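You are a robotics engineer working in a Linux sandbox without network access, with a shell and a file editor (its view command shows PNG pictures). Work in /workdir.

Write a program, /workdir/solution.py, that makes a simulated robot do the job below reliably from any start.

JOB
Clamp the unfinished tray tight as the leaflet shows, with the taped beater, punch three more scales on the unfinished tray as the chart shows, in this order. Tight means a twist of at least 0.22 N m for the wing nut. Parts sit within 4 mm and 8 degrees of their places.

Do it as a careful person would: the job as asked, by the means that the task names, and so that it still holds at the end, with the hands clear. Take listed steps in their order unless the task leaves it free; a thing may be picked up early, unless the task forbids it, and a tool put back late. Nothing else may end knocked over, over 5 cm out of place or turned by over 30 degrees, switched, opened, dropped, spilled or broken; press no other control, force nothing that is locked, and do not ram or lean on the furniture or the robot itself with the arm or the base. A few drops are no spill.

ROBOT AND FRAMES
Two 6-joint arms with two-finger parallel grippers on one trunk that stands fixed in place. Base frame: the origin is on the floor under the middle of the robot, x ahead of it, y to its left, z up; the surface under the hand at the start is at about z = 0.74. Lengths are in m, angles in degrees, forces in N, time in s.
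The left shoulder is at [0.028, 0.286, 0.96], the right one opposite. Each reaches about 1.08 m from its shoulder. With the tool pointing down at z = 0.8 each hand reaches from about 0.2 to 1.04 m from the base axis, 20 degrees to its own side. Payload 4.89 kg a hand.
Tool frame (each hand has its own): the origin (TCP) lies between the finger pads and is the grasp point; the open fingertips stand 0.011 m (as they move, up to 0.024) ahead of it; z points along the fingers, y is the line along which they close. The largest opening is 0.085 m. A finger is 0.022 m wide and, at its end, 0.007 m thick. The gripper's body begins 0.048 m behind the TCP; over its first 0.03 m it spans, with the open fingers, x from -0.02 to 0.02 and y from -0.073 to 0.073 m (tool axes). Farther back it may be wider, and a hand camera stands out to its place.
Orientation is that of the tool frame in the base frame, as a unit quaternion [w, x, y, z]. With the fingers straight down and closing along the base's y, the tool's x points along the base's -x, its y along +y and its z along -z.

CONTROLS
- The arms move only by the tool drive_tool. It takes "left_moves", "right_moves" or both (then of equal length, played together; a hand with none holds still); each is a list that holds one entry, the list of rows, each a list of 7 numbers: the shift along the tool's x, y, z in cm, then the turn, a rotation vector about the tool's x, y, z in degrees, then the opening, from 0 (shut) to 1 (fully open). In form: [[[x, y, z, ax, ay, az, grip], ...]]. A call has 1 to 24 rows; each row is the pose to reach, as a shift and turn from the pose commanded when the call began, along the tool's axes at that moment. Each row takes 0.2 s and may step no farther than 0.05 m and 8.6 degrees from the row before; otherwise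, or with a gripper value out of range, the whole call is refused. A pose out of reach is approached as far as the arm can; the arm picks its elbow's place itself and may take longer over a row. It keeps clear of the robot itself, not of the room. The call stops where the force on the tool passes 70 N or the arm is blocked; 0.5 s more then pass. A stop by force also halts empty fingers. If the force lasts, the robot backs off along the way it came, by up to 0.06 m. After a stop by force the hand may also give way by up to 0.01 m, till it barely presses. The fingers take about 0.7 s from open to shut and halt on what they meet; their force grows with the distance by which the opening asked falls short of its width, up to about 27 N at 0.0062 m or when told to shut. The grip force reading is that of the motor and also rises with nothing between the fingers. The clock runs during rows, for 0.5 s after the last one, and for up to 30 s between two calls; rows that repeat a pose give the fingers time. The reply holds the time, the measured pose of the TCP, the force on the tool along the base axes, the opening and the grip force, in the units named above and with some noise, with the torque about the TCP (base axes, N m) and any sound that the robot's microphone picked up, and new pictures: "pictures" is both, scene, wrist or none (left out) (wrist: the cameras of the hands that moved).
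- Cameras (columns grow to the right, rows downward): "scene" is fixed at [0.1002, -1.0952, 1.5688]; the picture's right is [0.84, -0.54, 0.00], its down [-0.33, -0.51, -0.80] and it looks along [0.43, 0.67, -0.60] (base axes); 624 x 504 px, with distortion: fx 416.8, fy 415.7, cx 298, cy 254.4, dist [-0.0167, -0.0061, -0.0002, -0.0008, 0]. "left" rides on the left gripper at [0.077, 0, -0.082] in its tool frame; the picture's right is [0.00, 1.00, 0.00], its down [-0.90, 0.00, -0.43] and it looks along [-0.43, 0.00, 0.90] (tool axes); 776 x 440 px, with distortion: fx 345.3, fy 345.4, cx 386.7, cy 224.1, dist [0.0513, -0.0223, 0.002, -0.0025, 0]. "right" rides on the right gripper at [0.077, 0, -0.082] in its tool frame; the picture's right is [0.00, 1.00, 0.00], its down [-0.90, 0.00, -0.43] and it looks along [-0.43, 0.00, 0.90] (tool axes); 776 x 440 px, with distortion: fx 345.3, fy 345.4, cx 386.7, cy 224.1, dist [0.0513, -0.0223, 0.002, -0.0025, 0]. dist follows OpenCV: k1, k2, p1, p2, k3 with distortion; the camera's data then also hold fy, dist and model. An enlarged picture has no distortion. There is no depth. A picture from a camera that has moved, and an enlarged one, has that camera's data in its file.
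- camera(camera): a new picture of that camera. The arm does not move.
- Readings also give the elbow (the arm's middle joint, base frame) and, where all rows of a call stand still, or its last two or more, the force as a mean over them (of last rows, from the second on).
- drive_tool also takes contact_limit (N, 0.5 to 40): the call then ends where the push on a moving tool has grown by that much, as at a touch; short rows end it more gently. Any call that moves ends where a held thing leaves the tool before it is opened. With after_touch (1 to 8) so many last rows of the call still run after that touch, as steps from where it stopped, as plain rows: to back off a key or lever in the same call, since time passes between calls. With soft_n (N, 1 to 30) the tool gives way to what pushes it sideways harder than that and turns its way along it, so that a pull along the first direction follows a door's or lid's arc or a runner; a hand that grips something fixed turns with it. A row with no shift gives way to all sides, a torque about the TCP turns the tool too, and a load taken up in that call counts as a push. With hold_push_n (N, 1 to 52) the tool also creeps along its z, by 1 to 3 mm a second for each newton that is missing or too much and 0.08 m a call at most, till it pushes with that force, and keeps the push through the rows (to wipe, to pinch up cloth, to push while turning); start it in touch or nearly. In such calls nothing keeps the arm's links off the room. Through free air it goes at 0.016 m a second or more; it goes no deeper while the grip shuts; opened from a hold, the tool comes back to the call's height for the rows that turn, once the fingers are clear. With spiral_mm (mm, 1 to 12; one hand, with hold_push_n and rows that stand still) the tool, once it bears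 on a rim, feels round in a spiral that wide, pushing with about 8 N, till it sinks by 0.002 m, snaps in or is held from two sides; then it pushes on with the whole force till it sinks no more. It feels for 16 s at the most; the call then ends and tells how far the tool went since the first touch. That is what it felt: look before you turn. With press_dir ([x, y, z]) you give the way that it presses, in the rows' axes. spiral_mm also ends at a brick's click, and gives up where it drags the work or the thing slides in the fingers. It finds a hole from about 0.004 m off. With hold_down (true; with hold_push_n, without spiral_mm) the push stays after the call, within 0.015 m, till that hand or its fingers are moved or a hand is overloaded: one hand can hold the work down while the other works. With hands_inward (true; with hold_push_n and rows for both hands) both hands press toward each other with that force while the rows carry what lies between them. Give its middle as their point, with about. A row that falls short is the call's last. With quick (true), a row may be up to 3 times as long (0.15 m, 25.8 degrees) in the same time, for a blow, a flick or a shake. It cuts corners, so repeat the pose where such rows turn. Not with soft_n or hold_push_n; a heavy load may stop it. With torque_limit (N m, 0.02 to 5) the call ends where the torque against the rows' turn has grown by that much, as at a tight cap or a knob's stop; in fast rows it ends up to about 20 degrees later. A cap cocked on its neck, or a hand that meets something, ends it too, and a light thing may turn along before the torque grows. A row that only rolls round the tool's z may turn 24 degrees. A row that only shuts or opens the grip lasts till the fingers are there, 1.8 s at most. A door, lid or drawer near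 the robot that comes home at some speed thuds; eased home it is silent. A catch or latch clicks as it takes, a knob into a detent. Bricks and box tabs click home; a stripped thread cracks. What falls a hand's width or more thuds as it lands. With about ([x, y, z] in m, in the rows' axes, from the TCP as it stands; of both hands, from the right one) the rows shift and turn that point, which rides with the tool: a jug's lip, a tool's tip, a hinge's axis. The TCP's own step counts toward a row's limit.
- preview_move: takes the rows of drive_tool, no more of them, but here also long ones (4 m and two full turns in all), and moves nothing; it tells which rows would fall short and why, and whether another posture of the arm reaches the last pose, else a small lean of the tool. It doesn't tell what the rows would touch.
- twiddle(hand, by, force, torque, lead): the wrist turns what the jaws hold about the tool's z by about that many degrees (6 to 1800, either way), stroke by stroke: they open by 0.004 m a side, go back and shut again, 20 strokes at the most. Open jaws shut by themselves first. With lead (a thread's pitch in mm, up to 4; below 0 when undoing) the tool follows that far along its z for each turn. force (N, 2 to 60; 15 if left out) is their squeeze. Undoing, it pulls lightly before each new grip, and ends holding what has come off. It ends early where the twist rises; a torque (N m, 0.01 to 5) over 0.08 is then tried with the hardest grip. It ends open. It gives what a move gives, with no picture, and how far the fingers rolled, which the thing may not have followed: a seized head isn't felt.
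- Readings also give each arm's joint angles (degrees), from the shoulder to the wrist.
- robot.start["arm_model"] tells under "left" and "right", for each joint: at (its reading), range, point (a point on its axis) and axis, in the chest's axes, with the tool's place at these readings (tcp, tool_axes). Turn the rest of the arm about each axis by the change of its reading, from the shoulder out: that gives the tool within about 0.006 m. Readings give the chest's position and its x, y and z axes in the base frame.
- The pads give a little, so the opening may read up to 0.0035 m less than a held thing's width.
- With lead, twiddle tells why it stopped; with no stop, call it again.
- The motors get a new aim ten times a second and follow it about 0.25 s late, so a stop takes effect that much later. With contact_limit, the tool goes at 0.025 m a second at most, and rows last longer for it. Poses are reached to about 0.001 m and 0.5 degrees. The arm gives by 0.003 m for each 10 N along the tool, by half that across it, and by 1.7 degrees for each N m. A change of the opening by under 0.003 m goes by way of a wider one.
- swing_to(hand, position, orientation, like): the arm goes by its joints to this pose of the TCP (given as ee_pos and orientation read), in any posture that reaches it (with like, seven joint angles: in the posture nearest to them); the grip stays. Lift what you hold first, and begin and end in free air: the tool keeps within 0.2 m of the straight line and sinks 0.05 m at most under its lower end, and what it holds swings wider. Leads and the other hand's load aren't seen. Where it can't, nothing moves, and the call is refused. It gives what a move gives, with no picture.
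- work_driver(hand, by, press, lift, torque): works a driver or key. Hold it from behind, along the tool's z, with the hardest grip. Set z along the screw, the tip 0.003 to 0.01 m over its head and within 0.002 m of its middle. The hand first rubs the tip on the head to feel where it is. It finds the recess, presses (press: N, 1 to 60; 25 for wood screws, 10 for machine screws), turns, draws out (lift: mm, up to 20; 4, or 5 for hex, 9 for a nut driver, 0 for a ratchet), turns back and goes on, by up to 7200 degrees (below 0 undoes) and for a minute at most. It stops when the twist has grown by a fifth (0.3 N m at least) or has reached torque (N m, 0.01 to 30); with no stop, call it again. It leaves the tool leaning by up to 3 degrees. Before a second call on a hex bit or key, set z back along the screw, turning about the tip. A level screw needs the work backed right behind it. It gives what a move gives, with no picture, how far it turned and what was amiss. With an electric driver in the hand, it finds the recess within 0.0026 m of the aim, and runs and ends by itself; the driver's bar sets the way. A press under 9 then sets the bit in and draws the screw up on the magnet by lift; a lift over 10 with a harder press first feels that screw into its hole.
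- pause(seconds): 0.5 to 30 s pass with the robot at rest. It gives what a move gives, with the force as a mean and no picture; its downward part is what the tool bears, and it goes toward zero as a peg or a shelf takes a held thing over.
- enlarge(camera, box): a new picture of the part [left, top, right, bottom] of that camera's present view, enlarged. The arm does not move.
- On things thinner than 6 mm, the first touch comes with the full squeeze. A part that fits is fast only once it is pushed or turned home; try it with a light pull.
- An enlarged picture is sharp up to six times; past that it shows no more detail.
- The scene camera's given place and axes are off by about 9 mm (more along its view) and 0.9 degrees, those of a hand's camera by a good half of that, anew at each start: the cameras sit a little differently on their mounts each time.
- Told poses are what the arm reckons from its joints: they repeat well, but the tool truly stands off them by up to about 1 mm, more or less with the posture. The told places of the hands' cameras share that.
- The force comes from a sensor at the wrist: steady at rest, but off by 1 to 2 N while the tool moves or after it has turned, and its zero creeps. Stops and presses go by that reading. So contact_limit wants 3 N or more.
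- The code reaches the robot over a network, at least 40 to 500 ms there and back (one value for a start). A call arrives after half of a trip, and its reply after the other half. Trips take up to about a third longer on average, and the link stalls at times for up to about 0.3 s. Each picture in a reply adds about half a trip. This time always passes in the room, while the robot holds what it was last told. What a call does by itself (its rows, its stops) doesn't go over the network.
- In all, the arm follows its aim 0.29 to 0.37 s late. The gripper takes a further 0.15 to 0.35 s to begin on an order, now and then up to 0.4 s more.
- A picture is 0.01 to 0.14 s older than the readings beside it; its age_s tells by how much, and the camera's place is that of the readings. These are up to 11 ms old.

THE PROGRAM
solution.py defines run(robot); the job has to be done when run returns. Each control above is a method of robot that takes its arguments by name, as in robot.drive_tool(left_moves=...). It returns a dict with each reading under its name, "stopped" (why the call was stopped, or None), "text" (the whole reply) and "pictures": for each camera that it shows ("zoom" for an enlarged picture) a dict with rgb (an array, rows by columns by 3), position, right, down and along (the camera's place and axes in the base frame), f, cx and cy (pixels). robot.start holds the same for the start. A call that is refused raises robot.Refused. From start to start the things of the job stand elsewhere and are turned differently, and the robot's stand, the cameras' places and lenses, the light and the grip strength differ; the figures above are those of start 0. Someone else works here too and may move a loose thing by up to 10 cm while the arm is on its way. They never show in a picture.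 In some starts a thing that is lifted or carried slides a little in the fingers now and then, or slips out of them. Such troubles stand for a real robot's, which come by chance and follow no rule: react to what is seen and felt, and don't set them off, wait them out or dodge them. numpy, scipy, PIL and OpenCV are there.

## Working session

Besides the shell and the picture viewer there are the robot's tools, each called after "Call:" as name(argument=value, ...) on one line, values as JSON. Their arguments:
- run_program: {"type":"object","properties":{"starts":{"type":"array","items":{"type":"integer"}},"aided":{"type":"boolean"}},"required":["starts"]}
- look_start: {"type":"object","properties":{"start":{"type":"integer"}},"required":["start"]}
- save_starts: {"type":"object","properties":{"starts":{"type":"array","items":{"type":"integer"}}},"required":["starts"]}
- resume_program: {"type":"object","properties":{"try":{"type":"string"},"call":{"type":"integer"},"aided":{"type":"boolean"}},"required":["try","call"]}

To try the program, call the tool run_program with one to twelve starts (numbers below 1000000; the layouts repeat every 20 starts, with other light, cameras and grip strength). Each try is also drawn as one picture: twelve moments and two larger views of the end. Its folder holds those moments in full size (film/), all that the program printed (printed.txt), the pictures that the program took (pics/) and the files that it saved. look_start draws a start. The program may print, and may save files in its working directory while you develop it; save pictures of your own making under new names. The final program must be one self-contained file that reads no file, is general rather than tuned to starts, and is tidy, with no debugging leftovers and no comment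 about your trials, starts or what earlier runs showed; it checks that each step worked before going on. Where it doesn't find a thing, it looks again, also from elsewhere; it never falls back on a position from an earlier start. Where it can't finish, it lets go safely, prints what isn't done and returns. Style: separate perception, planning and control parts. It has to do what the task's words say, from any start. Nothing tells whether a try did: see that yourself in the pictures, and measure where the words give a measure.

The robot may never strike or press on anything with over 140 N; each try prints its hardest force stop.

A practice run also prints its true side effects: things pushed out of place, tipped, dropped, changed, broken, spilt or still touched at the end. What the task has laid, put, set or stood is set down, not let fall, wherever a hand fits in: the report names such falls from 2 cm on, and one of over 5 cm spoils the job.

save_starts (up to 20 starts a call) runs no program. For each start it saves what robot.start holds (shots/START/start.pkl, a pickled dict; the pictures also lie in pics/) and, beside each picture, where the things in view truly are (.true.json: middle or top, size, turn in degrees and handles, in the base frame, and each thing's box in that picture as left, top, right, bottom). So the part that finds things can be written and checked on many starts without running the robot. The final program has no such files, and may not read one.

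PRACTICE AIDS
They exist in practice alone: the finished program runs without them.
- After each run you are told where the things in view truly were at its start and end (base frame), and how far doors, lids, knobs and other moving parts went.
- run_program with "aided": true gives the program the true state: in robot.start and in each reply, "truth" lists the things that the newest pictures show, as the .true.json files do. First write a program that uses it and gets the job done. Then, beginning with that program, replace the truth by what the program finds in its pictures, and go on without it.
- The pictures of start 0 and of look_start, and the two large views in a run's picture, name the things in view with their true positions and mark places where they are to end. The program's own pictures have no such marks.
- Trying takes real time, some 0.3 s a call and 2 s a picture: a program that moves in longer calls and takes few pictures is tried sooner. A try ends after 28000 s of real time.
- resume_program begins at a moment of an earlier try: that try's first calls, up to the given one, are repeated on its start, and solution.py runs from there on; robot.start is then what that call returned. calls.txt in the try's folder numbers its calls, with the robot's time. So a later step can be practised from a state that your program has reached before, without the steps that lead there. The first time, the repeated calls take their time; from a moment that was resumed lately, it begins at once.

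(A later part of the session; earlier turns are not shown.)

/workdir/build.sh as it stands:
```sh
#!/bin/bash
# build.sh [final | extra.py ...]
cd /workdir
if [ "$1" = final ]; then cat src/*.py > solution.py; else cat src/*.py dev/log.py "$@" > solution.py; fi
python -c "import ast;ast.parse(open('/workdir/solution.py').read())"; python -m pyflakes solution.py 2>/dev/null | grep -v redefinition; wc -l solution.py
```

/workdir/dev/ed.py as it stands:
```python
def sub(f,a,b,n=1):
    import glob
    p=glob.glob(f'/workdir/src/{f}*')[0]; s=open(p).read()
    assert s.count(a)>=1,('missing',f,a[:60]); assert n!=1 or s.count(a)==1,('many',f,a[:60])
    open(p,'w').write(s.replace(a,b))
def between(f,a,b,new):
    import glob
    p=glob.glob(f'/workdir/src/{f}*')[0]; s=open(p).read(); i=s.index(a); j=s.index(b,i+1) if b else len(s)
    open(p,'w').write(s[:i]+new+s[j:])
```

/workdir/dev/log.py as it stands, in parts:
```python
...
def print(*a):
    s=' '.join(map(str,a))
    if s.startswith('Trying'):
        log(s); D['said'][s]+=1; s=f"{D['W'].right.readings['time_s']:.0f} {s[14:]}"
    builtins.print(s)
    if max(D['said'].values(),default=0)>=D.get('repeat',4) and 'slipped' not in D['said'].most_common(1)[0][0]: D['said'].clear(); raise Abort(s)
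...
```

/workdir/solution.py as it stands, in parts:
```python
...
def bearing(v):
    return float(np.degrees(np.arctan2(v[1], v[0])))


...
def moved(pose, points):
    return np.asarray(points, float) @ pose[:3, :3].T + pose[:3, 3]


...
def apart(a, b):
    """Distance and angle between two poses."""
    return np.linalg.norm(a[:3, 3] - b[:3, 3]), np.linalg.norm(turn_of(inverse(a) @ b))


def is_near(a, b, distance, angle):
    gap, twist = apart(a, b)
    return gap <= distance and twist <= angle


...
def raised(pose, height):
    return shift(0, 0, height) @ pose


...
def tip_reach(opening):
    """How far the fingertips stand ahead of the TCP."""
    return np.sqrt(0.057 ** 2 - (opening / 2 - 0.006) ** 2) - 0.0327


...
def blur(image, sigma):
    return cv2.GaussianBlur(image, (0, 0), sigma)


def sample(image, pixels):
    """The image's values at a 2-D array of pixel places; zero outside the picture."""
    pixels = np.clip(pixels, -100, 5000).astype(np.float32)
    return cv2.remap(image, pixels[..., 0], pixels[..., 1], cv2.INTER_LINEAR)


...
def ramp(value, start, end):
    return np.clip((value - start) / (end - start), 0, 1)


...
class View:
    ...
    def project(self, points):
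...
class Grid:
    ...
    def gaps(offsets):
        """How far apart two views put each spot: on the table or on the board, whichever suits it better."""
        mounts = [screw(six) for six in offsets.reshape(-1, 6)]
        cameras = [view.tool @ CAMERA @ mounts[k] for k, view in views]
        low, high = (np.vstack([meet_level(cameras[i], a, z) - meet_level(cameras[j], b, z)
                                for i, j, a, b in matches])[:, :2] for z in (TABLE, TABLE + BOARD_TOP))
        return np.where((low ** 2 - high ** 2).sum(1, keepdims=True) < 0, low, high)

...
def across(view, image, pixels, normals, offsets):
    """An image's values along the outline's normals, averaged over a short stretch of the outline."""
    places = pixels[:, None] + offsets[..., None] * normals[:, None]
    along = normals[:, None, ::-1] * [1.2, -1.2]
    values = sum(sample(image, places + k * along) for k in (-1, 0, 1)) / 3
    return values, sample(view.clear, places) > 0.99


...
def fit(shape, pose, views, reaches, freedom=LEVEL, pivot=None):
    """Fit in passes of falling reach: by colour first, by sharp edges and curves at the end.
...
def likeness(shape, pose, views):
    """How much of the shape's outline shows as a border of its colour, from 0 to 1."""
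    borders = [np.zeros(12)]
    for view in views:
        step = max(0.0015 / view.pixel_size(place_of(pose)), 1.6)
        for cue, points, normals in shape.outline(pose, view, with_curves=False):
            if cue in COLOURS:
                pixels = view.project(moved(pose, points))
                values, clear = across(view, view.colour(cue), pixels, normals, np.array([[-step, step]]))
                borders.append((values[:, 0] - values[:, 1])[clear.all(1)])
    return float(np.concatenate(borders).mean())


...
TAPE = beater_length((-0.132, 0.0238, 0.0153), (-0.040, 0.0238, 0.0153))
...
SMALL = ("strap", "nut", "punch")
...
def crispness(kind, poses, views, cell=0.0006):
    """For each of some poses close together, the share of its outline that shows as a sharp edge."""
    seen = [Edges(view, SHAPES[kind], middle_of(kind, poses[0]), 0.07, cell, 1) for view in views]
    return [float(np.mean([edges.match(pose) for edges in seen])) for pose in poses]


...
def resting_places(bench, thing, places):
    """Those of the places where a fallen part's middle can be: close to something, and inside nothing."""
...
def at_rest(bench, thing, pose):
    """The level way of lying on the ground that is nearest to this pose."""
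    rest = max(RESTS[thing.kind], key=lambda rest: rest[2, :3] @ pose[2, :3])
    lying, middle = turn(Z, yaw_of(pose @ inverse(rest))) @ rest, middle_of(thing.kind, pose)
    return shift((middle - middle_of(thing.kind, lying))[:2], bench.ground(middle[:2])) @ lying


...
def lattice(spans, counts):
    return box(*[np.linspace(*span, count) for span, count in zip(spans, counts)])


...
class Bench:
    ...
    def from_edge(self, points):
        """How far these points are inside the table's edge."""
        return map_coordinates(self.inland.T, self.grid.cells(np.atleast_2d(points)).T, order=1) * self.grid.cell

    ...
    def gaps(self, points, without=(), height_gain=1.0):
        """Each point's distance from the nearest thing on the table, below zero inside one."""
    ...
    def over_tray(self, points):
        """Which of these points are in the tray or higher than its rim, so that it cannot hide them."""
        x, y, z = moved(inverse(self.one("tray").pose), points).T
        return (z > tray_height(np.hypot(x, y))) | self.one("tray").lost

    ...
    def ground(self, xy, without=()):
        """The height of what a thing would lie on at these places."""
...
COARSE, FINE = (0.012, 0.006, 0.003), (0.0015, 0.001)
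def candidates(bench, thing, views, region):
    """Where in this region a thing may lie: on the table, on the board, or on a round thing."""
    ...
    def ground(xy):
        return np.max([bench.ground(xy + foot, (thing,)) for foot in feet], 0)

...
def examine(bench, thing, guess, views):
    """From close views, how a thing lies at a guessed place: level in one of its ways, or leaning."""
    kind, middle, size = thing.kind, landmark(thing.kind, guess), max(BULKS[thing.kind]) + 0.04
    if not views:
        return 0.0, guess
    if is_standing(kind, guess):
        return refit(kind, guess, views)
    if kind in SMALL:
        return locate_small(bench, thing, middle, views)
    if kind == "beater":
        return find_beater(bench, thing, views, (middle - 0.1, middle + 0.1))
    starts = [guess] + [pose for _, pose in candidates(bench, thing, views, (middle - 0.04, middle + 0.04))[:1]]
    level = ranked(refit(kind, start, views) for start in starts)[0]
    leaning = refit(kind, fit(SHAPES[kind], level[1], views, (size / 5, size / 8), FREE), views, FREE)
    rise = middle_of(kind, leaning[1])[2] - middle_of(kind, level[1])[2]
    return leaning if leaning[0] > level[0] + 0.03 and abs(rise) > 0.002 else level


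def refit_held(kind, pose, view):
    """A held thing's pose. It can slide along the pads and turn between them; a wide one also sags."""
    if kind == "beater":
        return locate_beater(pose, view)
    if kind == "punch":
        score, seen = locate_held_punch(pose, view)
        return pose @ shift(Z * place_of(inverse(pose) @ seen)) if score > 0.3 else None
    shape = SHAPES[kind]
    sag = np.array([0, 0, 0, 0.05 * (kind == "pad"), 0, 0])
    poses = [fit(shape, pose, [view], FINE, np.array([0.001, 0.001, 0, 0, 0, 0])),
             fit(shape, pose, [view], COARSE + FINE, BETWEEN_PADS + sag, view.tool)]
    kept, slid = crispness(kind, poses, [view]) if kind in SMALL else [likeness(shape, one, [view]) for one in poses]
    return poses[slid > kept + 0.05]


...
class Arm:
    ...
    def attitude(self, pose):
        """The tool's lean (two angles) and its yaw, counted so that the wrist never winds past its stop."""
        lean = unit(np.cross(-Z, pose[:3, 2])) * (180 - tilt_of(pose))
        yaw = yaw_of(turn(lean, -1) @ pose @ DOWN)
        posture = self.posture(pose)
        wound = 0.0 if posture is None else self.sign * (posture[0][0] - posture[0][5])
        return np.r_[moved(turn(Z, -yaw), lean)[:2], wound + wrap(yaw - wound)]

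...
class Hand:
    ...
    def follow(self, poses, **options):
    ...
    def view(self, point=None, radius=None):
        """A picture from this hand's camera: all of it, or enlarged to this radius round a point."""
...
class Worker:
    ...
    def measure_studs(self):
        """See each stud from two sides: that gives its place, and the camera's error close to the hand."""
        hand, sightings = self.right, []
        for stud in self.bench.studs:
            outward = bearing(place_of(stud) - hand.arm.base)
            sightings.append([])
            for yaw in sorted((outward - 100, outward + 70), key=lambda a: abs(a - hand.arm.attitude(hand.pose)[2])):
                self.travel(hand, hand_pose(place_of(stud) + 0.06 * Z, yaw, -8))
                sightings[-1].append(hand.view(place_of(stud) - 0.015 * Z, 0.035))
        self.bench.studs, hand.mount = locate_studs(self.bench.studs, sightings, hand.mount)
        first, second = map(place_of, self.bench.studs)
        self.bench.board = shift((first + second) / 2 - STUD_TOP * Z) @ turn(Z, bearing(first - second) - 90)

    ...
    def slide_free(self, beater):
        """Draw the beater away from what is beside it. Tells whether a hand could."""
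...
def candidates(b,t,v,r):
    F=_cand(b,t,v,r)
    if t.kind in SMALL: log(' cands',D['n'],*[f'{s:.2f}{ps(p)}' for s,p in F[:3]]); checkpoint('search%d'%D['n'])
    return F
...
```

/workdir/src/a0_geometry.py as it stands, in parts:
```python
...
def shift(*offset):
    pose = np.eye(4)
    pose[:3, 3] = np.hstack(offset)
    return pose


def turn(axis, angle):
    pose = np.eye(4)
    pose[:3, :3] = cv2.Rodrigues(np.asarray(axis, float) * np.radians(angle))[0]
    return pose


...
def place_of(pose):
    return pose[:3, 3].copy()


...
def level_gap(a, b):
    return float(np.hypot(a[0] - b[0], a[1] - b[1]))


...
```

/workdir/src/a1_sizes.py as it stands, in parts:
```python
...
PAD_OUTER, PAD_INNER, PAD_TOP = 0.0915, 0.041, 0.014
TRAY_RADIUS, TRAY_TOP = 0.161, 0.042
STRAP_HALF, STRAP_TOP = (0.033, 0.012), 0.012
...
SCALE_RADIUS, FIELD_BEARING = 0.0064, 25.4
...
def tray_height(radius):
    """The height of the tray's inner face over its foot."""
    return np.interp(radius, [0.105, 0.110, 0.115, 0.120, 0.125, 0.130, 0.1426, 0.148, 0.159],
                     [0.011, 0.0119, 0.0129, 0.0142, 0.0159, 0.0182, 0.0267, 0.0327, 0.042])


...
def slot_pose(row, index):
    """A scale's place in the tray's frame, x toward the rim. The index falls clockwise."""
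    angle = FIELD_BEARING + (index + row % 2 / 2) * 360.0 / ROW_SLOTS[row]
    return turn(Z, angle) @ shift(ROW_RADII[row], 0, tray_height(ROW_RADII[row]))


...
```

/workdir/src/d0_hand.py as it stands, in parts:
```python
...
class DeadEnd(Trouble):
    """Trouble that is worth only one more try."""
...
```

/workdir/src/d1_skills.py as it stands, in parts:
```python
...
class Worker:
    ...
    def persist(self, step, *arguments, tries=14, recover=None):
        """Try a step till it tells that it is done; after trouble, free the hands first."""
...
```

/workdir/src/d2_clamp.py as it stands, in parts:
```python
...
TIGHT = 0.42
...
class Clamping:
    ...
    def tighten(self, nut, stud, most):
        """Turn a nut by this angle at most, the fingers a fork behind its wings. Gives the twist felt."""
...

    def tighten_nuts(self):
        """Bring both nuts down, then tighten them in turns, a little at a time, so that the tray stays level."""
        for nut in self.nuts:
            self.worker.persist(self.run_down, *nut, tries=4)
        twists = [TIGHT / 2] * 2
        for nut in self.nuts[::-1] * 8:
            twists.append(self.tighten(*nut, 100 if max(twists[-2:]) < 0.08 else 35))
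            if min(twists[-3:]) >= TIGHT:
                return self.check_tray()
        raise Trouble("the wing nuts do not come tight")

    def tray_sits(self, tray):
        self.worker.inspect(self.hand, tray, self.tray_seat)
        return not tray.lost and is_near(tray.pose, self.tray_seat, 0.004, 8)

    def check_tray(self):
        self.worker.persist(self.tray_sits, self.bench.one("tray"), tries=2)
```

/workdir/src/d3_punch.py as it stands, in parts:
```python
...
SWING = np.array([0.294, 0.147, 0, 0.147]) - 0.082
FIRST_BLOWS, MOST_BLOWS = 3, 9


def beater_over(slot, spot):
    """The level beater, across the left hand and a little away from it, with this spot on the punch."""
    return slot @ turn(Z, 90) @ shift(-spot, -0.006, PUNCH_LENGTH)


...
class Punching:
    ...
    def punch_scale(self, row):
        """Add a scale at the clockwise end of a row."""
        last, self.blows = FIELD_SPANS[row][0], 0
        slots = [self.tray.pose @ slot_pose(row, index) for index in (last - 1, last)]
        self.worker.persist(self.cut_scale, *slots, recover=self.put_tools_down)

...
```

```bash
cd /workdir/dev; export OMP_NUM_THREADS=1; grep -l "EXC" ../runs/0{48,49,50,51,52,53}*/log.txt; python - <<'E'
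from ed import *
sub('d3','FIRST_BLOWS, MOST_BLOWS = 3, 9','FIRST_BLOWS, MOST_BLOWS = 3, 15')
sub('a1','TRAY_RADIUS, TRAY_TOP = 0.161, 0.042','TRAY_RADIUS, TRAY_FLAT, TRAY_TOP = 0.161, 0.105, 0.042')
sub('a1','np.interp(radius, [0.105, 0.110','np.interp(radius, [TRAY_FLAT, 0.110')
sub('d3','''def beater_over(slot, spot):''','''def stance(slot):
    """The punch's pose on a slot. Its cutting edge keeps off the crease where the tray's wall begins."""
    at_crease = level_gap(place_of(slot), 0 * Z) + SCALE_RADIUS > TRAY_FLAT - 0.001
    return slot @ shift(-0.0012 * X) @ turn(Y, -2.5) if at_crease else slot


def beater_over(slot, spot):''')
sub('d3','''        slots = [self.tray.pose @ slot_pose(row, index) for index in (last - 1, last)]
''','''        slots = [self.tray.pose @ slot for slot in (stance(slot_pose(row, last - 1)), slot_pose(row, last))]
''')
between('d2','    def tighten_nuts','    def tray_sits','''    def tighten_in_turns(self):
        """Tighten the nuts a little at a time, so that the tray stays level, till each has stayed tight."""
        twists = [TIGHT / 2] * 2
        for nut in self.nuts[::-1] * 8:
            twists.append(self.tighten(*nut, 100 if max(twists[-2:]) < 0.08 else 35))
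            if min(twists[-3:]) >= TIGHT:
                print(f"The wing nuts are tight, at {twists[-2]:.2f} and {twists[-1]:.2f} N m.")
                return True
        raise DeadEnd("the wing nuts do not come tight")

    def tighten_nuts(self):
        for nut in self.nuts:
            self.worker.persist(self.run_down, *nut, tries=4)
        self.worker.persist(self.tighten_in_turns, tries=4)
        self.check_tray()

''')
E
awk 'length>115{print FILENAME":"FNR": "length": "$0}' ../src/*.py; sed -n 132,215p ../src/b0_view.py
```

```text
../runs/051_start110/log.txt
../runs/052_start101/log.txt
../runs/052_start111/log.txt
../runs/052_start112/log.txt
../runs/052_start113/log.txt
../runs/052_start114/log.txt
../src/b0_view.py:28: 118:     "orange": lambda red, yellow, light: ramp(light * red, 18, 40) * ramp(yellow.clip(max=0.9) - 1.7 * red, 0.4, 0.2),
../src/b0_view.py:70: 117:         part.rgb, part.clear, part.maps = sample(blur(self.rgb, 0.4 / scale), pixels), sample(self.clear, pixels), {}
../src/b1_fit.py:151: 121:             values, clear = across(view, view.rgb, view.project(moved(pose, points)), normals, np.array([[-step, step]]))
../src/b3_small.py:102: 122:             places = resting_places(bench, thing, corner + tile[coloured & (bench.over_tray(corner + tile) == over_tray)])
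../src/b4_bench.py:153: 116:         return self.gaps(sight, [thing for thing in self.things if thing.lost or thing.kind in SMALL]).min() > 0.004
../src/b5_read.py:112: 122:     poses = [fit(tape, place @ turn(Z, yaw) @ shift(-TAPE.mean(0)), views, (0.02, *COARSE), freedom, place @ turn(Z, yaw))
../src/b5_read.py:166: 117:     kept, slid = crispness(kind, poses, [view]) if kind in SMALL else [likeness(shape, one, [view]) for one in poses]
../src/b6_cuts.py:93: 117:     sides = [edge[pick(edge[:, 1])] + np.outer(np.linspace(0.0005, 0.012, 14), Z) for pick in (np.argmin, np.argmax)]
../src/c2_plan.py:91: 118:     pose = shift(point + (depth - tip_reach(width)) * along + min(0.011 - inset, 0.011) * np.sign(across[2]) * across)
../src/c2_plan.py:233: 117:     ways = sorted(lattice(((-0.15, 0.15), (-0.05, 0.05), (0, 0)), (21, 11, 1)), key=lambda way: abs(way) @ (1, 3, 0))
../src/c2_plan.py:340: 123:     places = [(np.r_[spot, bench.ground(spot) + 0.03], 0.21) for spot in (last[:2], *spots[bench.from_edge(spots) > 0.05])]
../src/d1_skills.py:47: 117:             for yaw in sorted((outward - 100, outward + 70), key=lambda a: abs(a - hand.arm.attitude(hand.pose)[2])):
../src/d1_skills.py:124: 117:             for _, pose in candidates(self.bench, thing, views, (place - reach, place + reach))[:3] if views else ():
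../src/d1_skills.py:273: 119:         if slides and is_near(thing.pose, at_rest(self.bench, thing, thing.pose), 0.003, 2) and self.slide_free(thing):
../src/d1_skills.py:285: 124:             return not thing.lost and not thing.fallen and any(is_near(thing.pose, goal, distance, angle) for goal in goals)
../src/d3_punch.py:148: 117:             if not hand.follow([raised(standing, z) for z in np.arange(height, -0.008, -0.0011)], contact_limit=3.0):

    def cells(self, points):
        return (np.asarray(points)[..., :2] - self.low) / self.cell


BENCH = (0.16, -1.04), (1.12, 0.40)


# ---- How the cameras sit on their mounts ----------------------------------------------


def table_grain(view, grid):
    """The picture laid onto the table top, its grain brought out, and where it can be trusted."""
    pixels = view.project(grid.points(TABLE))
    grey = np.log(sample(view.rgb.mean(2), pixels) + 10)
    grain = blur(grey, 1.0) - blur(grey, 6.0)
    grain /= np.sqrt(blur(grain * grain, 10.0)) + 0.005
    trusted = cv2.erode((sample(view.clear, pixels) > 0.99).astype(np.uint8), np.ones((31, 31)))
    return np.clip(128 + 35 * grain, 0, 255).astype(np.uint8), trusted


def match_grain(first, second):
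    """Pairs of cells at which two pictures of the table show the same spot."""
    spots = cv2.goodFeaturesToTrack(first[0], 200, 0.001, 18, mask=first[1] & second[1], blockSize=11)
    if spots is None:
        return np.zeros((0, 2, 2))
    found = cv2.calcOpticalFlowPyrLK(first[0], second[0], spots, None, winSize=(25, 25), maxLevel=3)[0]
    pairs = np.concatenate([spots, found], 1)
    pairs = pairs[np.linalg.norm(pairs[:, 0] - pairs[:, 1], axis=1) < 45]
    patches = [[cv2.getRectSubPix(image[0], (25, 25), (float(x), float(y)))
                for image, (x, y) in zip((first, second), pair)] for pair in pairs]
    likeness = np.array([cv2.matchTemplate(*two, cv2.TM_CCOEFF_NORMED)[0, 0] for two in patches])
    return pairs[likeness > 0.8]


def wood_tint(views):
    """The table's colour to one camera: the commonest of the warm colours that it sees."""
    tints = np.vstack([view.tint()[view.clear > 0][::7] for view in views])
    warmth = tints.sum(1)
    tints = tints[warmth > np.percentile(warmth, 93) - 0.2]
    counts, reds, yellows = np.histogram2d(*tints.T, bins=np.arange(-0.2, 1.2, 0.01))
    i, j = np.unravel_index(blur(counts, 2.0).argmax(), counts.shape)
    return np.array([reds[i], yellows[j]]) + 0.005


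def calibrate(views_by_side):
    """Each camera's offset on its mount: the one with which all views agree on the wood's grain."""
    sides = list(views_by_side)
    views = [(sides.index(side), view) for side in sides for view in views_by_side[side]]
    grid = Grid(*BENCH, 0.0013)
    offsets = np.zeros(6 * len(sides))

    def gaps(offsets):
        """How far apart two views put each spot: on the table or on the board, whichever suits it better."""
        mounts = [screw(six) for six in offsets.reshape(-1, 6)]
        cameras = [view.tool @ CAMERA @ mounts[k] for k, view in views]
        low, high = (np.vstack([meet_level(cameras[i], a, z) - meet_level(cameras[j], b, z)
                                for i, j, a, b in matches])[:, :2] for z in (TABLE, TABLE + BOARD_TOP))
        return np.where((low ** 2 - high ** 2).sum(1, keepdims=True) < 0, low, high)

    def softened(offsets, scale):
        gap = gaps(offsets) / scale
        unlikeliness = offsets.reshape(-1, 6) / [0.003, 0.003, 0.005, 0.005, 0.005, 0.005]
        return np.r_[(gap / np.sqrt(1 + (gap ** 2).sum(1, keepdims=True))).ravel(), unlikeliness.ravel()]

    for scales in ((0.010, 0.003, 0.001), (0.002, 0.0005)):
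        grains = [table_grain(view, grid) for _, view in views]
        matches = []
        for i, j in itertools.combinations(range(len(views)), 2):
            pairs = match_grain(grains[i], grains[j])
            if len(pairs) > 3:
                both = zip((views[i][1], views[j][1]), pairs.transpose(1, 0, 2))
                matches.append((i, j, *(v.rays(v.project(grid.places(cells, TABLE))) for v, cells in both)))
        for scale in scales:
            offsets = least_squares(softened, offsets, args=(scale,), x_scale=0.001, max_nfev=30).x
        mounts = [screw(six) for six in offsets.reshape(-1, 6)]
        for k, view in views:
            view.set_mount(mounts[k])
    agreeing = int((np.linalg.norm(gaps(offsets), axis=1) < 0.001).sum())
    return dict(zip(sides, mounts)), agreeing

grep: ../runs/050*/log.txt: No such file or directory
```

```bash
cd /workdir/dev; export OMP_NUM_THREADS=1; grep -h "^EXC" ../runs/0{51,52}*/printed.txt | sort | uniq -c; python - <<'E'
from ed import *
sub('b0','''    "orange": lambda red, yellow, light: ramp(light * red, 18, 40) * ramp(yellow.clip(max=0.9) - 1.7 * red, 0.4, 0.2),
''','''    "orange": lambda red, yellow, light: (ramp(light * red, 18, 40)
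                                          * ramp(yellow.clip(max=0.9) - 1.7 * red, 0.4, 0.2)),
''')
sub('b0','''        part.rgb, part.clear, part.maps = sample(blur(self.rgb, 0.4 / scale), pixels), sample(self.clear, pixels), {}
''','''        part.rgb, part.clear = sample(blur(self.rgb, 0.4 / scale), pixels), sample(self.clear, pixels)
        part.maps = {}
''')
sub('b1','''            values, clear = across(view, view.rgb, view.project(moved(pose, points)), normals, np.array([[-step, step]]))
''','''            pixels = view.project(moved(pose, points))
            values, clear = across(view, view.rgb, pixels, normals, np.array([[-step, step]]))
''')
sub('b3_small','''            places = resting_places(bench, thing, corner + tile[coloured & (bench.over_tray(corner + tile) == over_tray)])
''','''            chosen = coloured & (bench.over_tray(corner + tile) == over_tray)
            places = resting_places(bench, thing, corner + tile[chosen])
''')
sub('b4','''        return self.gaps(sight, [thing for thing in self.things if thing.lost or thing.kind in SMALL]).min() > 0.004
''','''        slight = [thing for thing in self.things if thing.lost or thing.kind in SMALL]
        return self.gaps(sight, slight).min() > 0.004
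''')
sub('b5','''    poses = [fit(tape, place @ turn(Z, yaw) @ shift(-TAPE.mean(0)), views, (0.02, *COARSE), freedom, place @ turn(Z, yaw))
             for yaw in range(0, 180, 20)]
''','''    pivots = [place @ turn(Z, yaw) for yaw in range(0, 180, 20)]
    poses = [fit(tape, pivot @ shift(-TAPE.mean(0)), views, (0.02, *COARSE), freedom, pivot) for pivot in pivots]
''')
sub('b5','''    kept, slid = crispness(kind, poses, [view]) if kind in SMALL else [likeness(shape, one, [view]) for one in poses]
''','''    if kind in SMALL:
        kept, slid = crispness(kind, poses, [view])
    else:
        kept, slid = (likeness(shape, one, [view]) for one in poses)
''')
sub('b5','return poses[slid > kept + 0.05]','return poses[int(slid > kept + 0.05)]')
sub('b6','''    sides = [edge[pick(edge[:, 1])] + np.outer(np.linspace(0.0005, 0.012, 14), Z) for pick in (np.argmin, np.argmax)]
''','''    upward = np.outer(np.linspace(0.0005, 0.012, 14), Z)
    sides = [edge[pick(edge[:, 1])] + upward for pick in (np.argmin, np.argmax)]
''')
sub('c2','''    pose = shift(point + (depth - tip_reach(width)) * along + min(0.011 - inset, 0.011) * np.sign(across[2]) * across)
''','''    aside = min(0.011 - inset, 0.011) * np.sign(across[2])
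    pose = shift(point + (depth - tip_reach(width)) * along + aside * across)
''')
sub('c2','''    ways = sorted(lattice(((-0.15, 0.15), (-0.05, 0.05), (0, 0)), (21, 11, 1)), key=lambda way: abs(way) @ (1, 3, 0))
''','''    ways = lattice(((-0.15, 0.15), (-0.05, 0.05), (0, 0)), (21, 11, 1))
    ways = sorted(ways, key=lambda way: abs(way) @ (1, 3, 0))
''')
sub('c2','''    places = [(np.r_[spot, bench.ground(spot) + 0.03], 0.21) for spot in (last[:2], *spots[bench.from_edge(spots) > 0.05])]
''','''    spots = last[:2], *spots[bench.from_edge(spots) > 0.05]
    places = [(np.r_[spot, bench.ground(spot) + 0.03], 0.21) for spot in spots]
''')
sub('d1','''            outward = bearing(place_of(stud) - hand.arm.base)
''','''            outward, present = bearing(place_of(stud) - hand.arm.base), hand.arm.attitude(hand.pose)[2]
''')
sub('d1','key=lambda a: abs(a - hand.arm.attitude(hand.pose)[2])):','key=lambda side: abs(side - present)):')
sub('d1','''            for _, pose in candidates(self.bench, thing, views, (place - reach, place + reach))[:3] if views else ():
''','''            found = candidates(self.bench, thing, views, (place - reach, place + reach)) if views else []
            for _, pose in found[:3]:
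''')
sub('d1','''        if slides and is_near(thing.pose, at_rest(self.bench, thing, thing.pose), 0.003, 2) and self.slide_free(thing):
            return
''','''        lies_level = slides and is_near(thing.pose, at_rest(self.bench, thing, thing.pose), 0.003, 2)
        if lies_level and self.slide_free(thing):
            return
''')
sub('d1','''            return not thing.lost and not thing.fallen and any(is_near(thing.pose, goal, distance, angle) for goal in goals)
''','''            known = not thing.lost and not thing.fallen
            return known and any(is_near(thing.pose, goal, distance, angle) for goal in goals)
''')
sub('d3','''            if not hand.follow([raised(standing, z) for z in np.arange(height, -0.008, -0.0011)], contact_limit=3.0):
''','''            descent = [raised(standing, z) for z in np.arange(height, -0.008, -0.0011)]
            if not hand.follow(descent, contact_limit=3.0):
''')
E
cd ..; ./build.sh final; cat > dev/lint.py <<'E'
import ast,builtins,re,symtable
src=open('/workdir/solution.py').read(); t=symtable.symtable(src,'s','exec'); top={s.get_name() for s in t.get_symbols() if s.is_assigned() or s.is_imported() or s.is_namespace()}
def walk(x):
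    for s in x.get_symbols():
        if s.is_global() and s.is_referenced() and s.get_name() not in top and not hasattr(builtins,s.get_name()): print('undefined',s.get_name(),x.get_name())
    for c in x.get_children(): walk(c)
walk(t)
names=top|{n.name for n in ast.walk(ast.parse(src)) if isinstance(n,ast.FunctionDef)}
print('unused',[n for n in names if len(re.findall(r'\b%s\b'%n,src))<2])
E
python dev/lint.py; python - <<'E'
import solution as s
for r in s.ROWS: p=s.slot_pose(r,-9); print(r,s.apart(p,s.stance(p)))
E
```

```text
      6 EXC persist Trouble('it did not work in several tries')
2726 solution.py
unused ['run']
1 (np.float64(0.0), np.float64(0.0))
2 (np.float64(0.0), np.float64(3.880237112944233e-16))
3 (np.float64(0.001200000000000004), np.float64(2.5000000000000004))
```

Call:
run_program(starts=[300,301,302,303,304,305,306,307,308,309,310,311], aided=false)

```text
start 300: the program ran to its end; ended at 1180 s after 490 calls; force stops 0; side effects: none; picture: runs/055_start300/film.png
truly, at the start (base frame, m): ring pad middle [0.689, -0.206, 0.747], turned -168.0 degrees; unfinished tray middle [0.706, -0.603, 0.761], turned 170.0 degrees; clamp strap middle [0.312, -0.109, 0.746], turned 55.0 degrees; clamp strap middle [0.43, -0.456, 0.746], turned -36.0 degrees; wing nut middle [0.288, -0.004, 0.753], turned -156.0 degrees; wing nut middle [0.29, -0.404, 0.753], turned -140.0 degrees; taped beater middle [0.53, 0.135, 0.755], turned -3.0 degrees; orange punch middle [0.639, 0.03, 0.796], turned 0.0 degrees
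truly, at the end (base frame, m): ring pad middle [0.456, -0.13, 0.777], turned -167.0 degrees; unfinished tray middle [0.455, -0.13, 0.805], turned -90.0 degrees; clamp strap middle [0.454, 0.048, 0.832], turned 90.0 degrees; clamp strap middle [0.455, -0.309, 0.832], turned -90.0 degrees; wing nut middle [0.455, 0.049, 0.851], turned 113.0 degrees; wing nut middle [0.455, -0.309, 0.851], turned -159.0 degrees; taped beater middle [0.532, 0.144, 0.755], turned -4.0 degrees
truly, parts that move: light switch rocker turns from -7 (shut) to 7 (open) degrees: 7 at the start, 7 to 7 on the way, 7 at the end
Trying again: the strap is no longer where it was.
The wing nuts are tight, at 0.50 and 0.42 N m.
The tray is clamped and three scales are punched.

start 301: the program ran to its end; ended at 1388 s after 611 calls; force stops 0; side effects: none; picture: runs/055_start301/film.png
truly, at the start (base frame, m): ring pad middle [0.687, -0.352, 0.747], turned 176.0 degrees; unfinished tray middle [0.623, -0.68, 0.761], turned -95.0 degrees; clamp strap middle [0.303, -0.113, 0.746], turned -155.0 degrees; clamp strap middle [0.292, -0.262, 0.746], turned -82.0 degrees; wing nut middle [0.34, 0.051, 0.753], turned 64.0 degrees; wing nut middle [0.279, -0.402, 0.753], turned -172.0 degrees; taped beater middle [0.594, 0.044, 0.755], turned -16.0 degrees; orange punch middle [0.639, -0.07, 0.796], turned 0.0 degrees; clamping leaflet middle [0.909, -0.251, 0.873], turned -90.0 degrees
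truly, at the end (base frame, m): ring pad middle [0.456, -0.23, 0.777], turned 179.0 degrees; unfinished tray middle [0.455, -0.23, 0.805], turned -90.0 degrees; clamp strap middle [0.456, -0.051, 0.832], turned 90.0 degrees; clamp strap middle [0.456, -0.408, 0.832], turned -90.0 degrees; wing nut middle [0.455, -0.051, 0.851], turned 91.0 degrees; wing nut middle [0.455, -0.409, 0.851], turned -159.0 degrees; taped beater middle [0.619, 0.016, 0.755], turned -17.0 degrees
The wing nuts are tight, at 0.42 and 0.46 N m.
Trying again: the beater slipped out of the fingers.
Trying again: the beater slipped out of the fingers.
The tray is clamped and three scales are punched.

start 302: the program ran to its end; ended at 1936 s after 787 calls; force stops 0; side effects: none; picture: runs/055_start302/film.png
truly, at the start (base frame, m): ring pad middle [0.737, -0.149, 0.747], turned -91.0 degrees; unfinished tray middle [0.557, -0.542, 0.761], turned 91.0 degrees; clamp strap middle [0.375, -0.044, 0.746], turned -86.0 degrees; clamp strap middle [0.332, -0.238, 0.746], turned 92.0 degrees; wing nut middle [0.321, 0.199, 0.753], turned -148.0 degrees; wing nut middle [0.505, -0.337, 0.753], turned -8.0 degrees; taped beater middle [0.54, 0.183, 0.755], turned 167.0 degrees; orange punch middle [0.689, 0.08, 0.796], turned 0.0 degrees
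truly, at the end (base frame, m): 
truly, parts that move: light switch rocker turns from -7 (shut) to 7 (open) degrees: 7 at the start, 7 to 7 on the way, 7 at the end
Trying again: the fingers did not close on the strap as they should.
Trying again: the fingers did not close on the strap as they should.
The wing nuts are tight, at 0.43 and 0.43 N m.
Trying again: the beater slipped out of the fingers.
Trying again: the beater slipped out of the fingers.
Trying again: the beater slipped out of the fingers.
The tray is clamped and three scales are punched.

start 303: the program ran to its end; ended at 1716 s after 777 calls; force stops 0; side effects: none; picture: runs/055_start303/film.png
truly, at the start (base frame, m): ring pad middle [0.781, -0.31, 0.747], turned 35.0 degrees; unfinished tray middle [0.746, -0.667, 0.761], turned 164.0 degrees; clamp strap middle [0.496, -0.48, 0.746], turned 20.0 degrees; clamp strap middle [0.399, -0.279, 0.746], turned 11.0 degrees; wing nut middle [0.397, -0.091, 0.753], turned 86.0 degrees; wing nut middle [0.411, -0.418, 0.753], turned 104.0 degrees; taped beater middle [0.663, 0.094, 0.755], turned -4.0 degrees; orange punch middle [0.739, -0.02, 0.796], turned 0.0 degrees
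truly, at the end (base frame, m): 
truly, parts that move: light switch rocker turns from -7 (shut) to 7 (open) degrees: 7 at the start, 7 to 7 on the way, 7 at the end
The wing nuts are tight, at 0.42 and 0.48 N m.
Trying again: the punch slipped out of the fingers.
Trying again: the punch slipped out of the fingers.
Trying again: the beater slipped out of the fingers.
The tray is clamped and three scales are punched.

start 304: the program ran to its end; ended at 690 s after 185 calls; force stops 0; side effects: none; picture: runs/055_start304/film.png
truly, at the start (base frame, m): ring pad middle [0.689, -0.284, 0.747], turned -87.0 degrees; unfinished tray middle [0.648, -0.727, 0.761], turned -83.0 degrees; clamp strap middle [0.296, -0.08, 0.746], turned 115.0 degrees; clamp strap middle [0.307, -0.179, 0.746], turned -76.0 degrees; wing nut middle [0.269, 0.073, 0.753], turned -85.0 degrees; wing nut middle [0.435, -0.464, 0.753], turned 100.0 degrees; taped beater middle [0.493, 0.098, 0.755], turned 5.0 degrees; orange punch middle [0.639, -0.02, 0.796], turned 0.0 degrees
truly, at the end (base frame, m): ring pad middle [0.455, -0.18, 0.777], turned -86.0 degrees; unfinished tray middle [0.455, -0.18, 0.805], turned -91.0 degrees; clamp strap middle [0.316, -0.177, 0.746], turned 126.0 degrees; clamp strap middle [0.67, -0.41, 0.746], turned -90.0 degrees; wing nut middle [0.269, 0.073, 0.753], turned -85.0 degrees; wing nut middle [0.435, -0.464, 0.753], turned 100.0 degrees; taped beater middle [0.493, 0.098, 0.755], turned 5.0 degrees
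Trying again: the fingers did not close on the strap as they should.
Trying again: the strap slipped out of the fingers.
Trying again: there is no way to take the strap.
Giving up: there is no way to take the strap.
Not done: lay the straps, start the wing nuts, tighten the wing nuts, punch the first scale, punch the second scale, punch the third scale, put the tools back, see that the tray still sits in its place.

start 305: the program ran to its end; ended at 1041 s after 441 calls; force stops 0; side effects: bench beater on the floor; picture: runs/055_start305/film.png
truly, at the start (base frame, m): ring pad middle [0.72, -0.182, 0.747], turned 137.0 degrees; unfinished tray middle [0.747, -0.68, 0.761], turned -122.0 degrees; clamp strap middle [0.352, -0.114, 0.746], turned 168.0 degrees; clamp strap middle [0.349, -0.346, 0.746], turned -88.0 degrees; wing nut middle [0.339, 0.009, 0.753], turned 149.0 degrees; wing nut middle [0.393, -0.466, 0.753], turned -131.0 degrees; taped beater middle [0.577, 0.122, 0.755], turned 2.0 degrees; orange punch middle [0.689, -0.02, 0.796], turned 0.0 degrees; clamping leaflet middle [0.976, -0.141, 0.873], turned -88.0 degrees
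truly, at the end (base frame, m): ring pad middle [0.506, -0.18, 0.777], turned 136.0 degrees; unfinished tray middle [0.505, -0.18, 0.805], turned -91.0 degrees; clamp strap middle [0.506, -0.358, 0.832], turned 90.0 degrees; clamp strap middle [0.505, -0.001, 0.832], turned -90.0 degrees; wing nut middle [0.505, -0.001, 0.851], turned 82.0 degrees; wing nut middle [0.505, -0.359, 0.851], turned -159.0 degrees; taped beater middle [0.596, 0.379, 0.015], turned 9.0 degrees
truly, parts that move: light switch rocker turns from -7 (shut) to 7 (open) degrees: 7 at the start, 7 to 7 on the way, 7 at the end
Trying again: the pad is no longer where it was.
The wing nuts are tight, at 0.44 and 0.50 N m.
Trying again: the beater slipped out of the fingers.
Trying again: the beater is nowhere to be seen.
Giving up: the beater is nowhere to be seen.
Not done: punch the first scale, punch the second scale, punch the third scale, put the tools back, see that the tray still sits in its place.

start 306: the program ran to its end; ended at 1112 s after 492 calls; force stops 0; side effects: none; picture: runs/055_start306/film.png
truly, at the start (base frame, m): ring pad middle [0.611, -0.135, 0.747], turned -169.0 degrees; unfinished tray middle [0.606, -0.553, 0.761], turned -1.0 degrees; clamp strap middle [0.266, 0.054, 0.746], turned 89.0 degrees; clamp strap middle [0.256, -0.152, 0.746], turned -132.0 degrees; wing nut middle [0.36, -0.362, 0.753], turned -7.0 degrees; taped beater middle [0.392, 0.229, 0.755], turned -1.0 degrees; clamping leaflet middle [0.841, -0.055, 0.873], turned -92.0 degrees; orange punch middle [0.589, 0.08, 0.796], turned 0.0 degrees; light switch rocker middle [0.984, 0.0, 1.193], turned to 7.0 degrees (shut -7.0, open 7.0)
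truly, at the end (base frame, m): ring pad middle [0.405, -0.08, 0.777], turned -168.0 degrees; unfinished tray middle [0.404, -0.079, 0.805], turned -92.0 degrees; clamp strap middle [0.405, 0.099, 0.832], turned 90.0 degrees; clamp strap middle [0.405, -0.259, 0.832], turned -90.0 degrees; wing nut middle [0.405, 0.099, 0.851], turned -68.0 degrees; wing nut middle [0.405, -0.259, 0.851], turned 53.0 degrees; taped beater middle [0.423, 0.218, 0.755], turned -1.0 degrees
truly, parts that move: light switch rocker turns from -7 (shut) to 7 (open) degrees: 7 at the start, 7 to 7 on the way, 7 at the end
The wing nuts are tight, at 0.52 and 0.43 N m.
The tray is clamped and three scales are punched.

start 307: the program ran to its end; ended at 1280 s after 504 calls; force stops 0; side effects: none; picture: runs/055_start307/film.png
truly, at the start (base frame, m): ring pad middle [0.677, -0.089, 0.747], turned -70.0 degrees; unfinished tray middle [0.629, -0.572, 0.761], turned -153.0 degrees; clamp strap middle [0.291, 0.023, 0.746], turned -90.0 degrees; clamp strap middle [0.281, -0.15, 0.746], turned -34.0 degrees; wing nut middle [0.296, 0.118, 0.753], turned 125.0 degrees; wing nut middle [0.373, -0.381, 0.753], turned 102.0 degrees; taped beater middle [0.521, 0.182, 0.755], turned -14.0 degrees; orange punch middle [0.639, 0.08, 0.796], turned 0.0 degrees
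truly, at the end (base frame, m): ring pad middle [0.456, -0.08, 0.777], turned -69.0 degrees; unfinished tray middle [0.455, -0.079, 0.805], turned -91.0 degrees; clamp strap middle [0.455, 0.099, 0.832], turned -90.0 degrees; clamp strap middle [0.455, -0.259, 0.832], turned 90.0 degrees; wing nut middle [0.455, 0.099, 0.851], turned 84.0 degrees; wing nut middle [0.455, -0.259, 0.851], turned 56.0 degrees; taped beater middle [0.539, 0.188, 0.755], turned -14.0 degrees
The wing nuts are tight, at 0.54 and 0.49 N m.
The tray is clamped and three scales are punched.

start 308: the program ran to its end; ended at 1294 s after 580 calls; force stops 0; side effects: none; picture: runs/055_start308/film.png
truly, at the start (base frame, m): ring pad middle [0.694, -0.155, 0.747], turned -172.0 degrees; unfinished tray middle [0.729, -0.612, 0.761], turned -92.0 degrees; clamp strap middle [0.304, -0.046, 0.746], turned -41.0 degrees; clamp strap middle [0.349, -0.402, 0.746], turned -36.0 degrees; wing nut middle [0.294, 0.052, 0.753], turned 45.0 degrees; wing nut middle [0.454, -0.404, 0.753], turned 147.0 degrees; taped beater middle [0.524, 0.15, 0.755], turned -8.0 degrees; orange punch middle [0.639, 0.03, 0.796], turned 0.0 degrees; clamping leaflet middle [0.914, -0.184, 0.873], turned -90.0 degrees
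truly, at the end (base frame, m): ring pad middle [0.454, -0.13, 0.777], turned -171.0 degrees; unfinished tray middle [0.456, -0.13, 0.805], turned -91.0 degrees; clamp strap middle [0.455, 0.048, 0.832], turned 90.0 degrees; clamp strap middle [0.456, -0.308, 0.832], turned 90.0 degrees; wing nut middle [0.455, 0.049, 0.851], turned -66.0 degrees; wing nut middle [0.455, -0.309, 0.851], turned -129.0 degrees; taped beater middle [0.525, 0.151, 0.755], turned -8.0 degrees
truly, parts that move: light switch rocker turns from -7 (shut) to 7 (open) degrees: 7 at the start, 7 to 7 on the way, 7 at the end
Trying again: the strap slipped out of the fingers.
Trying again: the strap slipped out of the fingers.
The wing nuts are tight, at 0.46 and 0.46 N m.
Trying again: the beater slipped out of the fingers.
The tray is clamped and three scales are punched.

start 309: the program ran to its end; ended at 1355 s after 515 calls; force stops 0; side effects: none; picture: runs/055_start309/film.png
truly, at the start (base frame, m): ring pad middle [0.772, -0.169, 0.747], turned 14.0 degrees; unfinished tray middle [0.792, -0.557, 0.761], turned -144.0 degrees; clamp strap middle [0.518, -0.408, 0.746], turned 141.0 degrees; clamp strap middle [0.425, -0.388, 0.746], turned 179.0 degrees; wing nut middle [0.393, -0.143, 0.753], turned -111.0 degrees; wing nut middle [0.379, -0.334, 0.753], turned 161.0 degrees; taped beater middle [0.644, 0.138, 0.755], turned 168.0 degrees; orange punch middle [0.739, 0.03, 0.796], turned 0.0 degrees
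truly, at the end (base frame, m): ring pad middle [0.555, -0.13, 0.777], turned 16.0 degrees; unfinished tray middle [0.555, -0.13, 0.805], turned -89.0 degrees; clamp strap middle [0.555, -0.308, 0.832], turned 90.0 degrees; clamp strap middle [0.555, 0.049, 0.832], turned -90.0 degrees; wing nut middle [0.555, 0.049, 0.851], turned -95.0 degrees; wing nut middle [0.555, -0.309, 0.851], turned 51.0 degrees; taped beater middle [0.643, 0.147, 0.755], turned 169.0 degrees
The wing nuts are tight, at 0.43 and 0.45 N m.
The tray is clamped and three scales are punched.

start 310: the program ran to its end; ended at 1456 s after 678 calls; force stops 0; side effects: none; picture: runs/055_start310/film.png
truly, at the start (base frame, m): ring pad middle [0.688, -0.345, 0.747], turned -95.0 degrees; unfinished tray middle [0.75, -0.693, 0.761], turned -165.0 degrees; clamp strap middle [0.285, -0.216, 0.746], turned 39.0 degrees; clamp strap middle [0.284, -0.293, 0.746], turned -18.0 degrees; wing nut middle [0.309, -0.132, 0.753], turned 91.0 degrees; wing nut middle [0.372, -0.528, 0.753], turned 5.0 degrees; taped beater middle [0.477, 0.047, 0.755], turned -5.0 degrees; orange punch middle [0.639, -0.07, 0.796], turned 0.0 degrees
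truly, at the end (base frame, m): ring pad middle [0.454, -0.23, 0.777], turned -92.0 degrees; unfinished tray middle [0.456, -0.23, 0.805], turned -92.0 degrees; clamp strap middle [0.456, -0.051, 0.832], turned 90.0 degrees; clamp strap middle [0.456, -0.409, 0.832], turned -90.0 degrees; wing nut middle [0.455, -0.051, 0.851], turned 86.0 degrees; wing nut middle [0.455, -0.409, 0.851], turned 21.0 degrees; taped beater middle [0.479, 0.056, 0.755], turned -5.0 degrees
The wing nuts are tight, at 0.44 and 0.45 N m.
Trying again: the beater slipped out of the fingers.
Trying again: the punch slipped out of the fingers.
Trying again: the beater slipped out of the fingers.
The tray is clamped and three scales are punched.

start 311: the program ran to its end; ended at 1091 s after 495 calls; force stops 0; side effects: none; picture: runs/055_start311/film.png
truly, at the start (base frame, m): ring pad middle [0.668, -0.36, 0.747], turned 142.0 degrees; unfinished tray middle [0.578, -0.804, 0.761], turned -59.0 degrees; clamp strap middle [0.327, -0.508, 0.746], turned 165.0 degrees; clamp strap middle [0.303, -0.264, 0.746], turned 93.0 degrees; wing nut middle [0.29, 0.014, 0.753], turned 82.0 degrees; wing nut middle [0.434, -0.53, 0.753], turned 174.0 degrees; taped beater middle [0.515, 0.047, 0.755], turned 5.0 degrees; orange punch middle [0.639, -0.07, 0.796], turned 0.0 degrees
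truly, at the end (base frame, m): unfinished tray middle [0.455, -0.23, 0.805], turned -92.0 degrees; clamp strap middle [0.456, -0.408, 0.832], turned 90.0 degrees; clamp strap middle [0.455, -0.052, 0.832], turned 90.0 degrees; wing nut middle [0.455, -0.051, 0.851], turned 83.0 degrees; wing nut middle [0.455, -0.409, 0.851], turned -160.0 degrees; taped beater middle [0.532, 0.049, 0.755], turned 5.0 degrees
Trying again: the pad slipped out of the fingers.
The wing nuts are tight, at 0.47 and 0.43 N m.
Trying again: the beater slipped out of the fingers.
The tray is clamped and three scales are punched.
```

```bash
cd /workdir; ls runs | tail -14; cat runs/055_start304/printed.txt; echo; cat runs/055_start305/printed.txt; wc -l src/*.py; ls runs/055_start304 runs/055_start304/pics | head -80
```

```text
053_start142
054_start138
055_start300
055_start301
055_start302
055_start303
055_start304
055_start305
055_start306
055_start307
055_start308
055_start309
055_start310
055_start311
Trying again: the fingers did not close on the strap as they should.
Trying again: the strap slipped out of the fingers.
Trying again: there is no way to take the strap.
Giving up: there is no way to take the strap.
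Not done: lay the straps, start the wing nuts, tighten the wing nuts, punch the first scale, punch the second scale, punch the third scale, put the tools back, see that the tray still sits in its place.

Trying again: the pad is no longer where it was.
The wing nuts are tight, at 0.44 and 0.50 N m.
Trying again: the beater slipped out of the fingers.
Trying again: the beater is nowhere to be seen.
Giving up: the beater is nowhere to be seen.
Not done: punch the first scale, punch the second scale, punch the third scale, put the tools back, see that the tray still sits in its place.
   110 src/a0_geometry.py
    74 src/a1_sizes.py
   215 src/b0_view.py
   158 src/b1_fit.py
    63 src/b2_shapes.py
   136 src/b3_find.py
   133 src/b3_small.py
   169 src/b4_bench.py
   178 src/b5_read.py
   138 src/b6_cuts.py
    88 src/c0_kin.py
   349 src/c2_plan.py
   124 src/d0_hand.py
   348 src/d1_skills.py
   163 src/d2_clamp.py
   241 src/d3_punch.py
    39 src/d9_job.py
  2726 total
runs/055_start304:
calls.txt
film
film.png
pics
printed.txt
solution.py

runs/055_start304/pics:
000_left.json
000_left.png
000_right.json
000_right.png
000_scene.json
000_scene.png
003_left.json
003_left.png
006_left.json
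006_left.png
010_right.json
010_right.png
012_right.json
012_right.png
015_right.json
015_right.png
019_right.json
019_right.png
022_right.json
022_right.png
024_right.json
024_right.png
027_right.json
027_right.png
030_right.json
030_right.png
033_zoom.json
033_zoom.png
037_zoom.json
037_zoom.png
040_zoom.json
040_zoom.png
044_zoom.json
044_zoom.png
047_zoom.json
047_zoom.png
054_zoom.json
054_zoom.png
061_zoom.json
061_zoom.png
064_zoom.json
064_zoom.png
072_zoom.json
072_zoom.png
078_zoom.json
078_zoom.png
082_zoom.json
082_zoom.png
098_zoom.json
098_zoom.png
100_zoom.json
100_zoom.png
107_zoom.json
107_zoom.png
110_zoom.json
110_zoom.png
113_zoom.json
113_zoom.png
123_zoom.json
123_zoom.png
125_zoom.json
125_zoom.png
127_zoom.json
127_zoom.png
131_zoom.json
131_zoom.png
133_zoom.json
133_zoom.png
135_zoom.json
135_zoom.png
150_zoom.json
```

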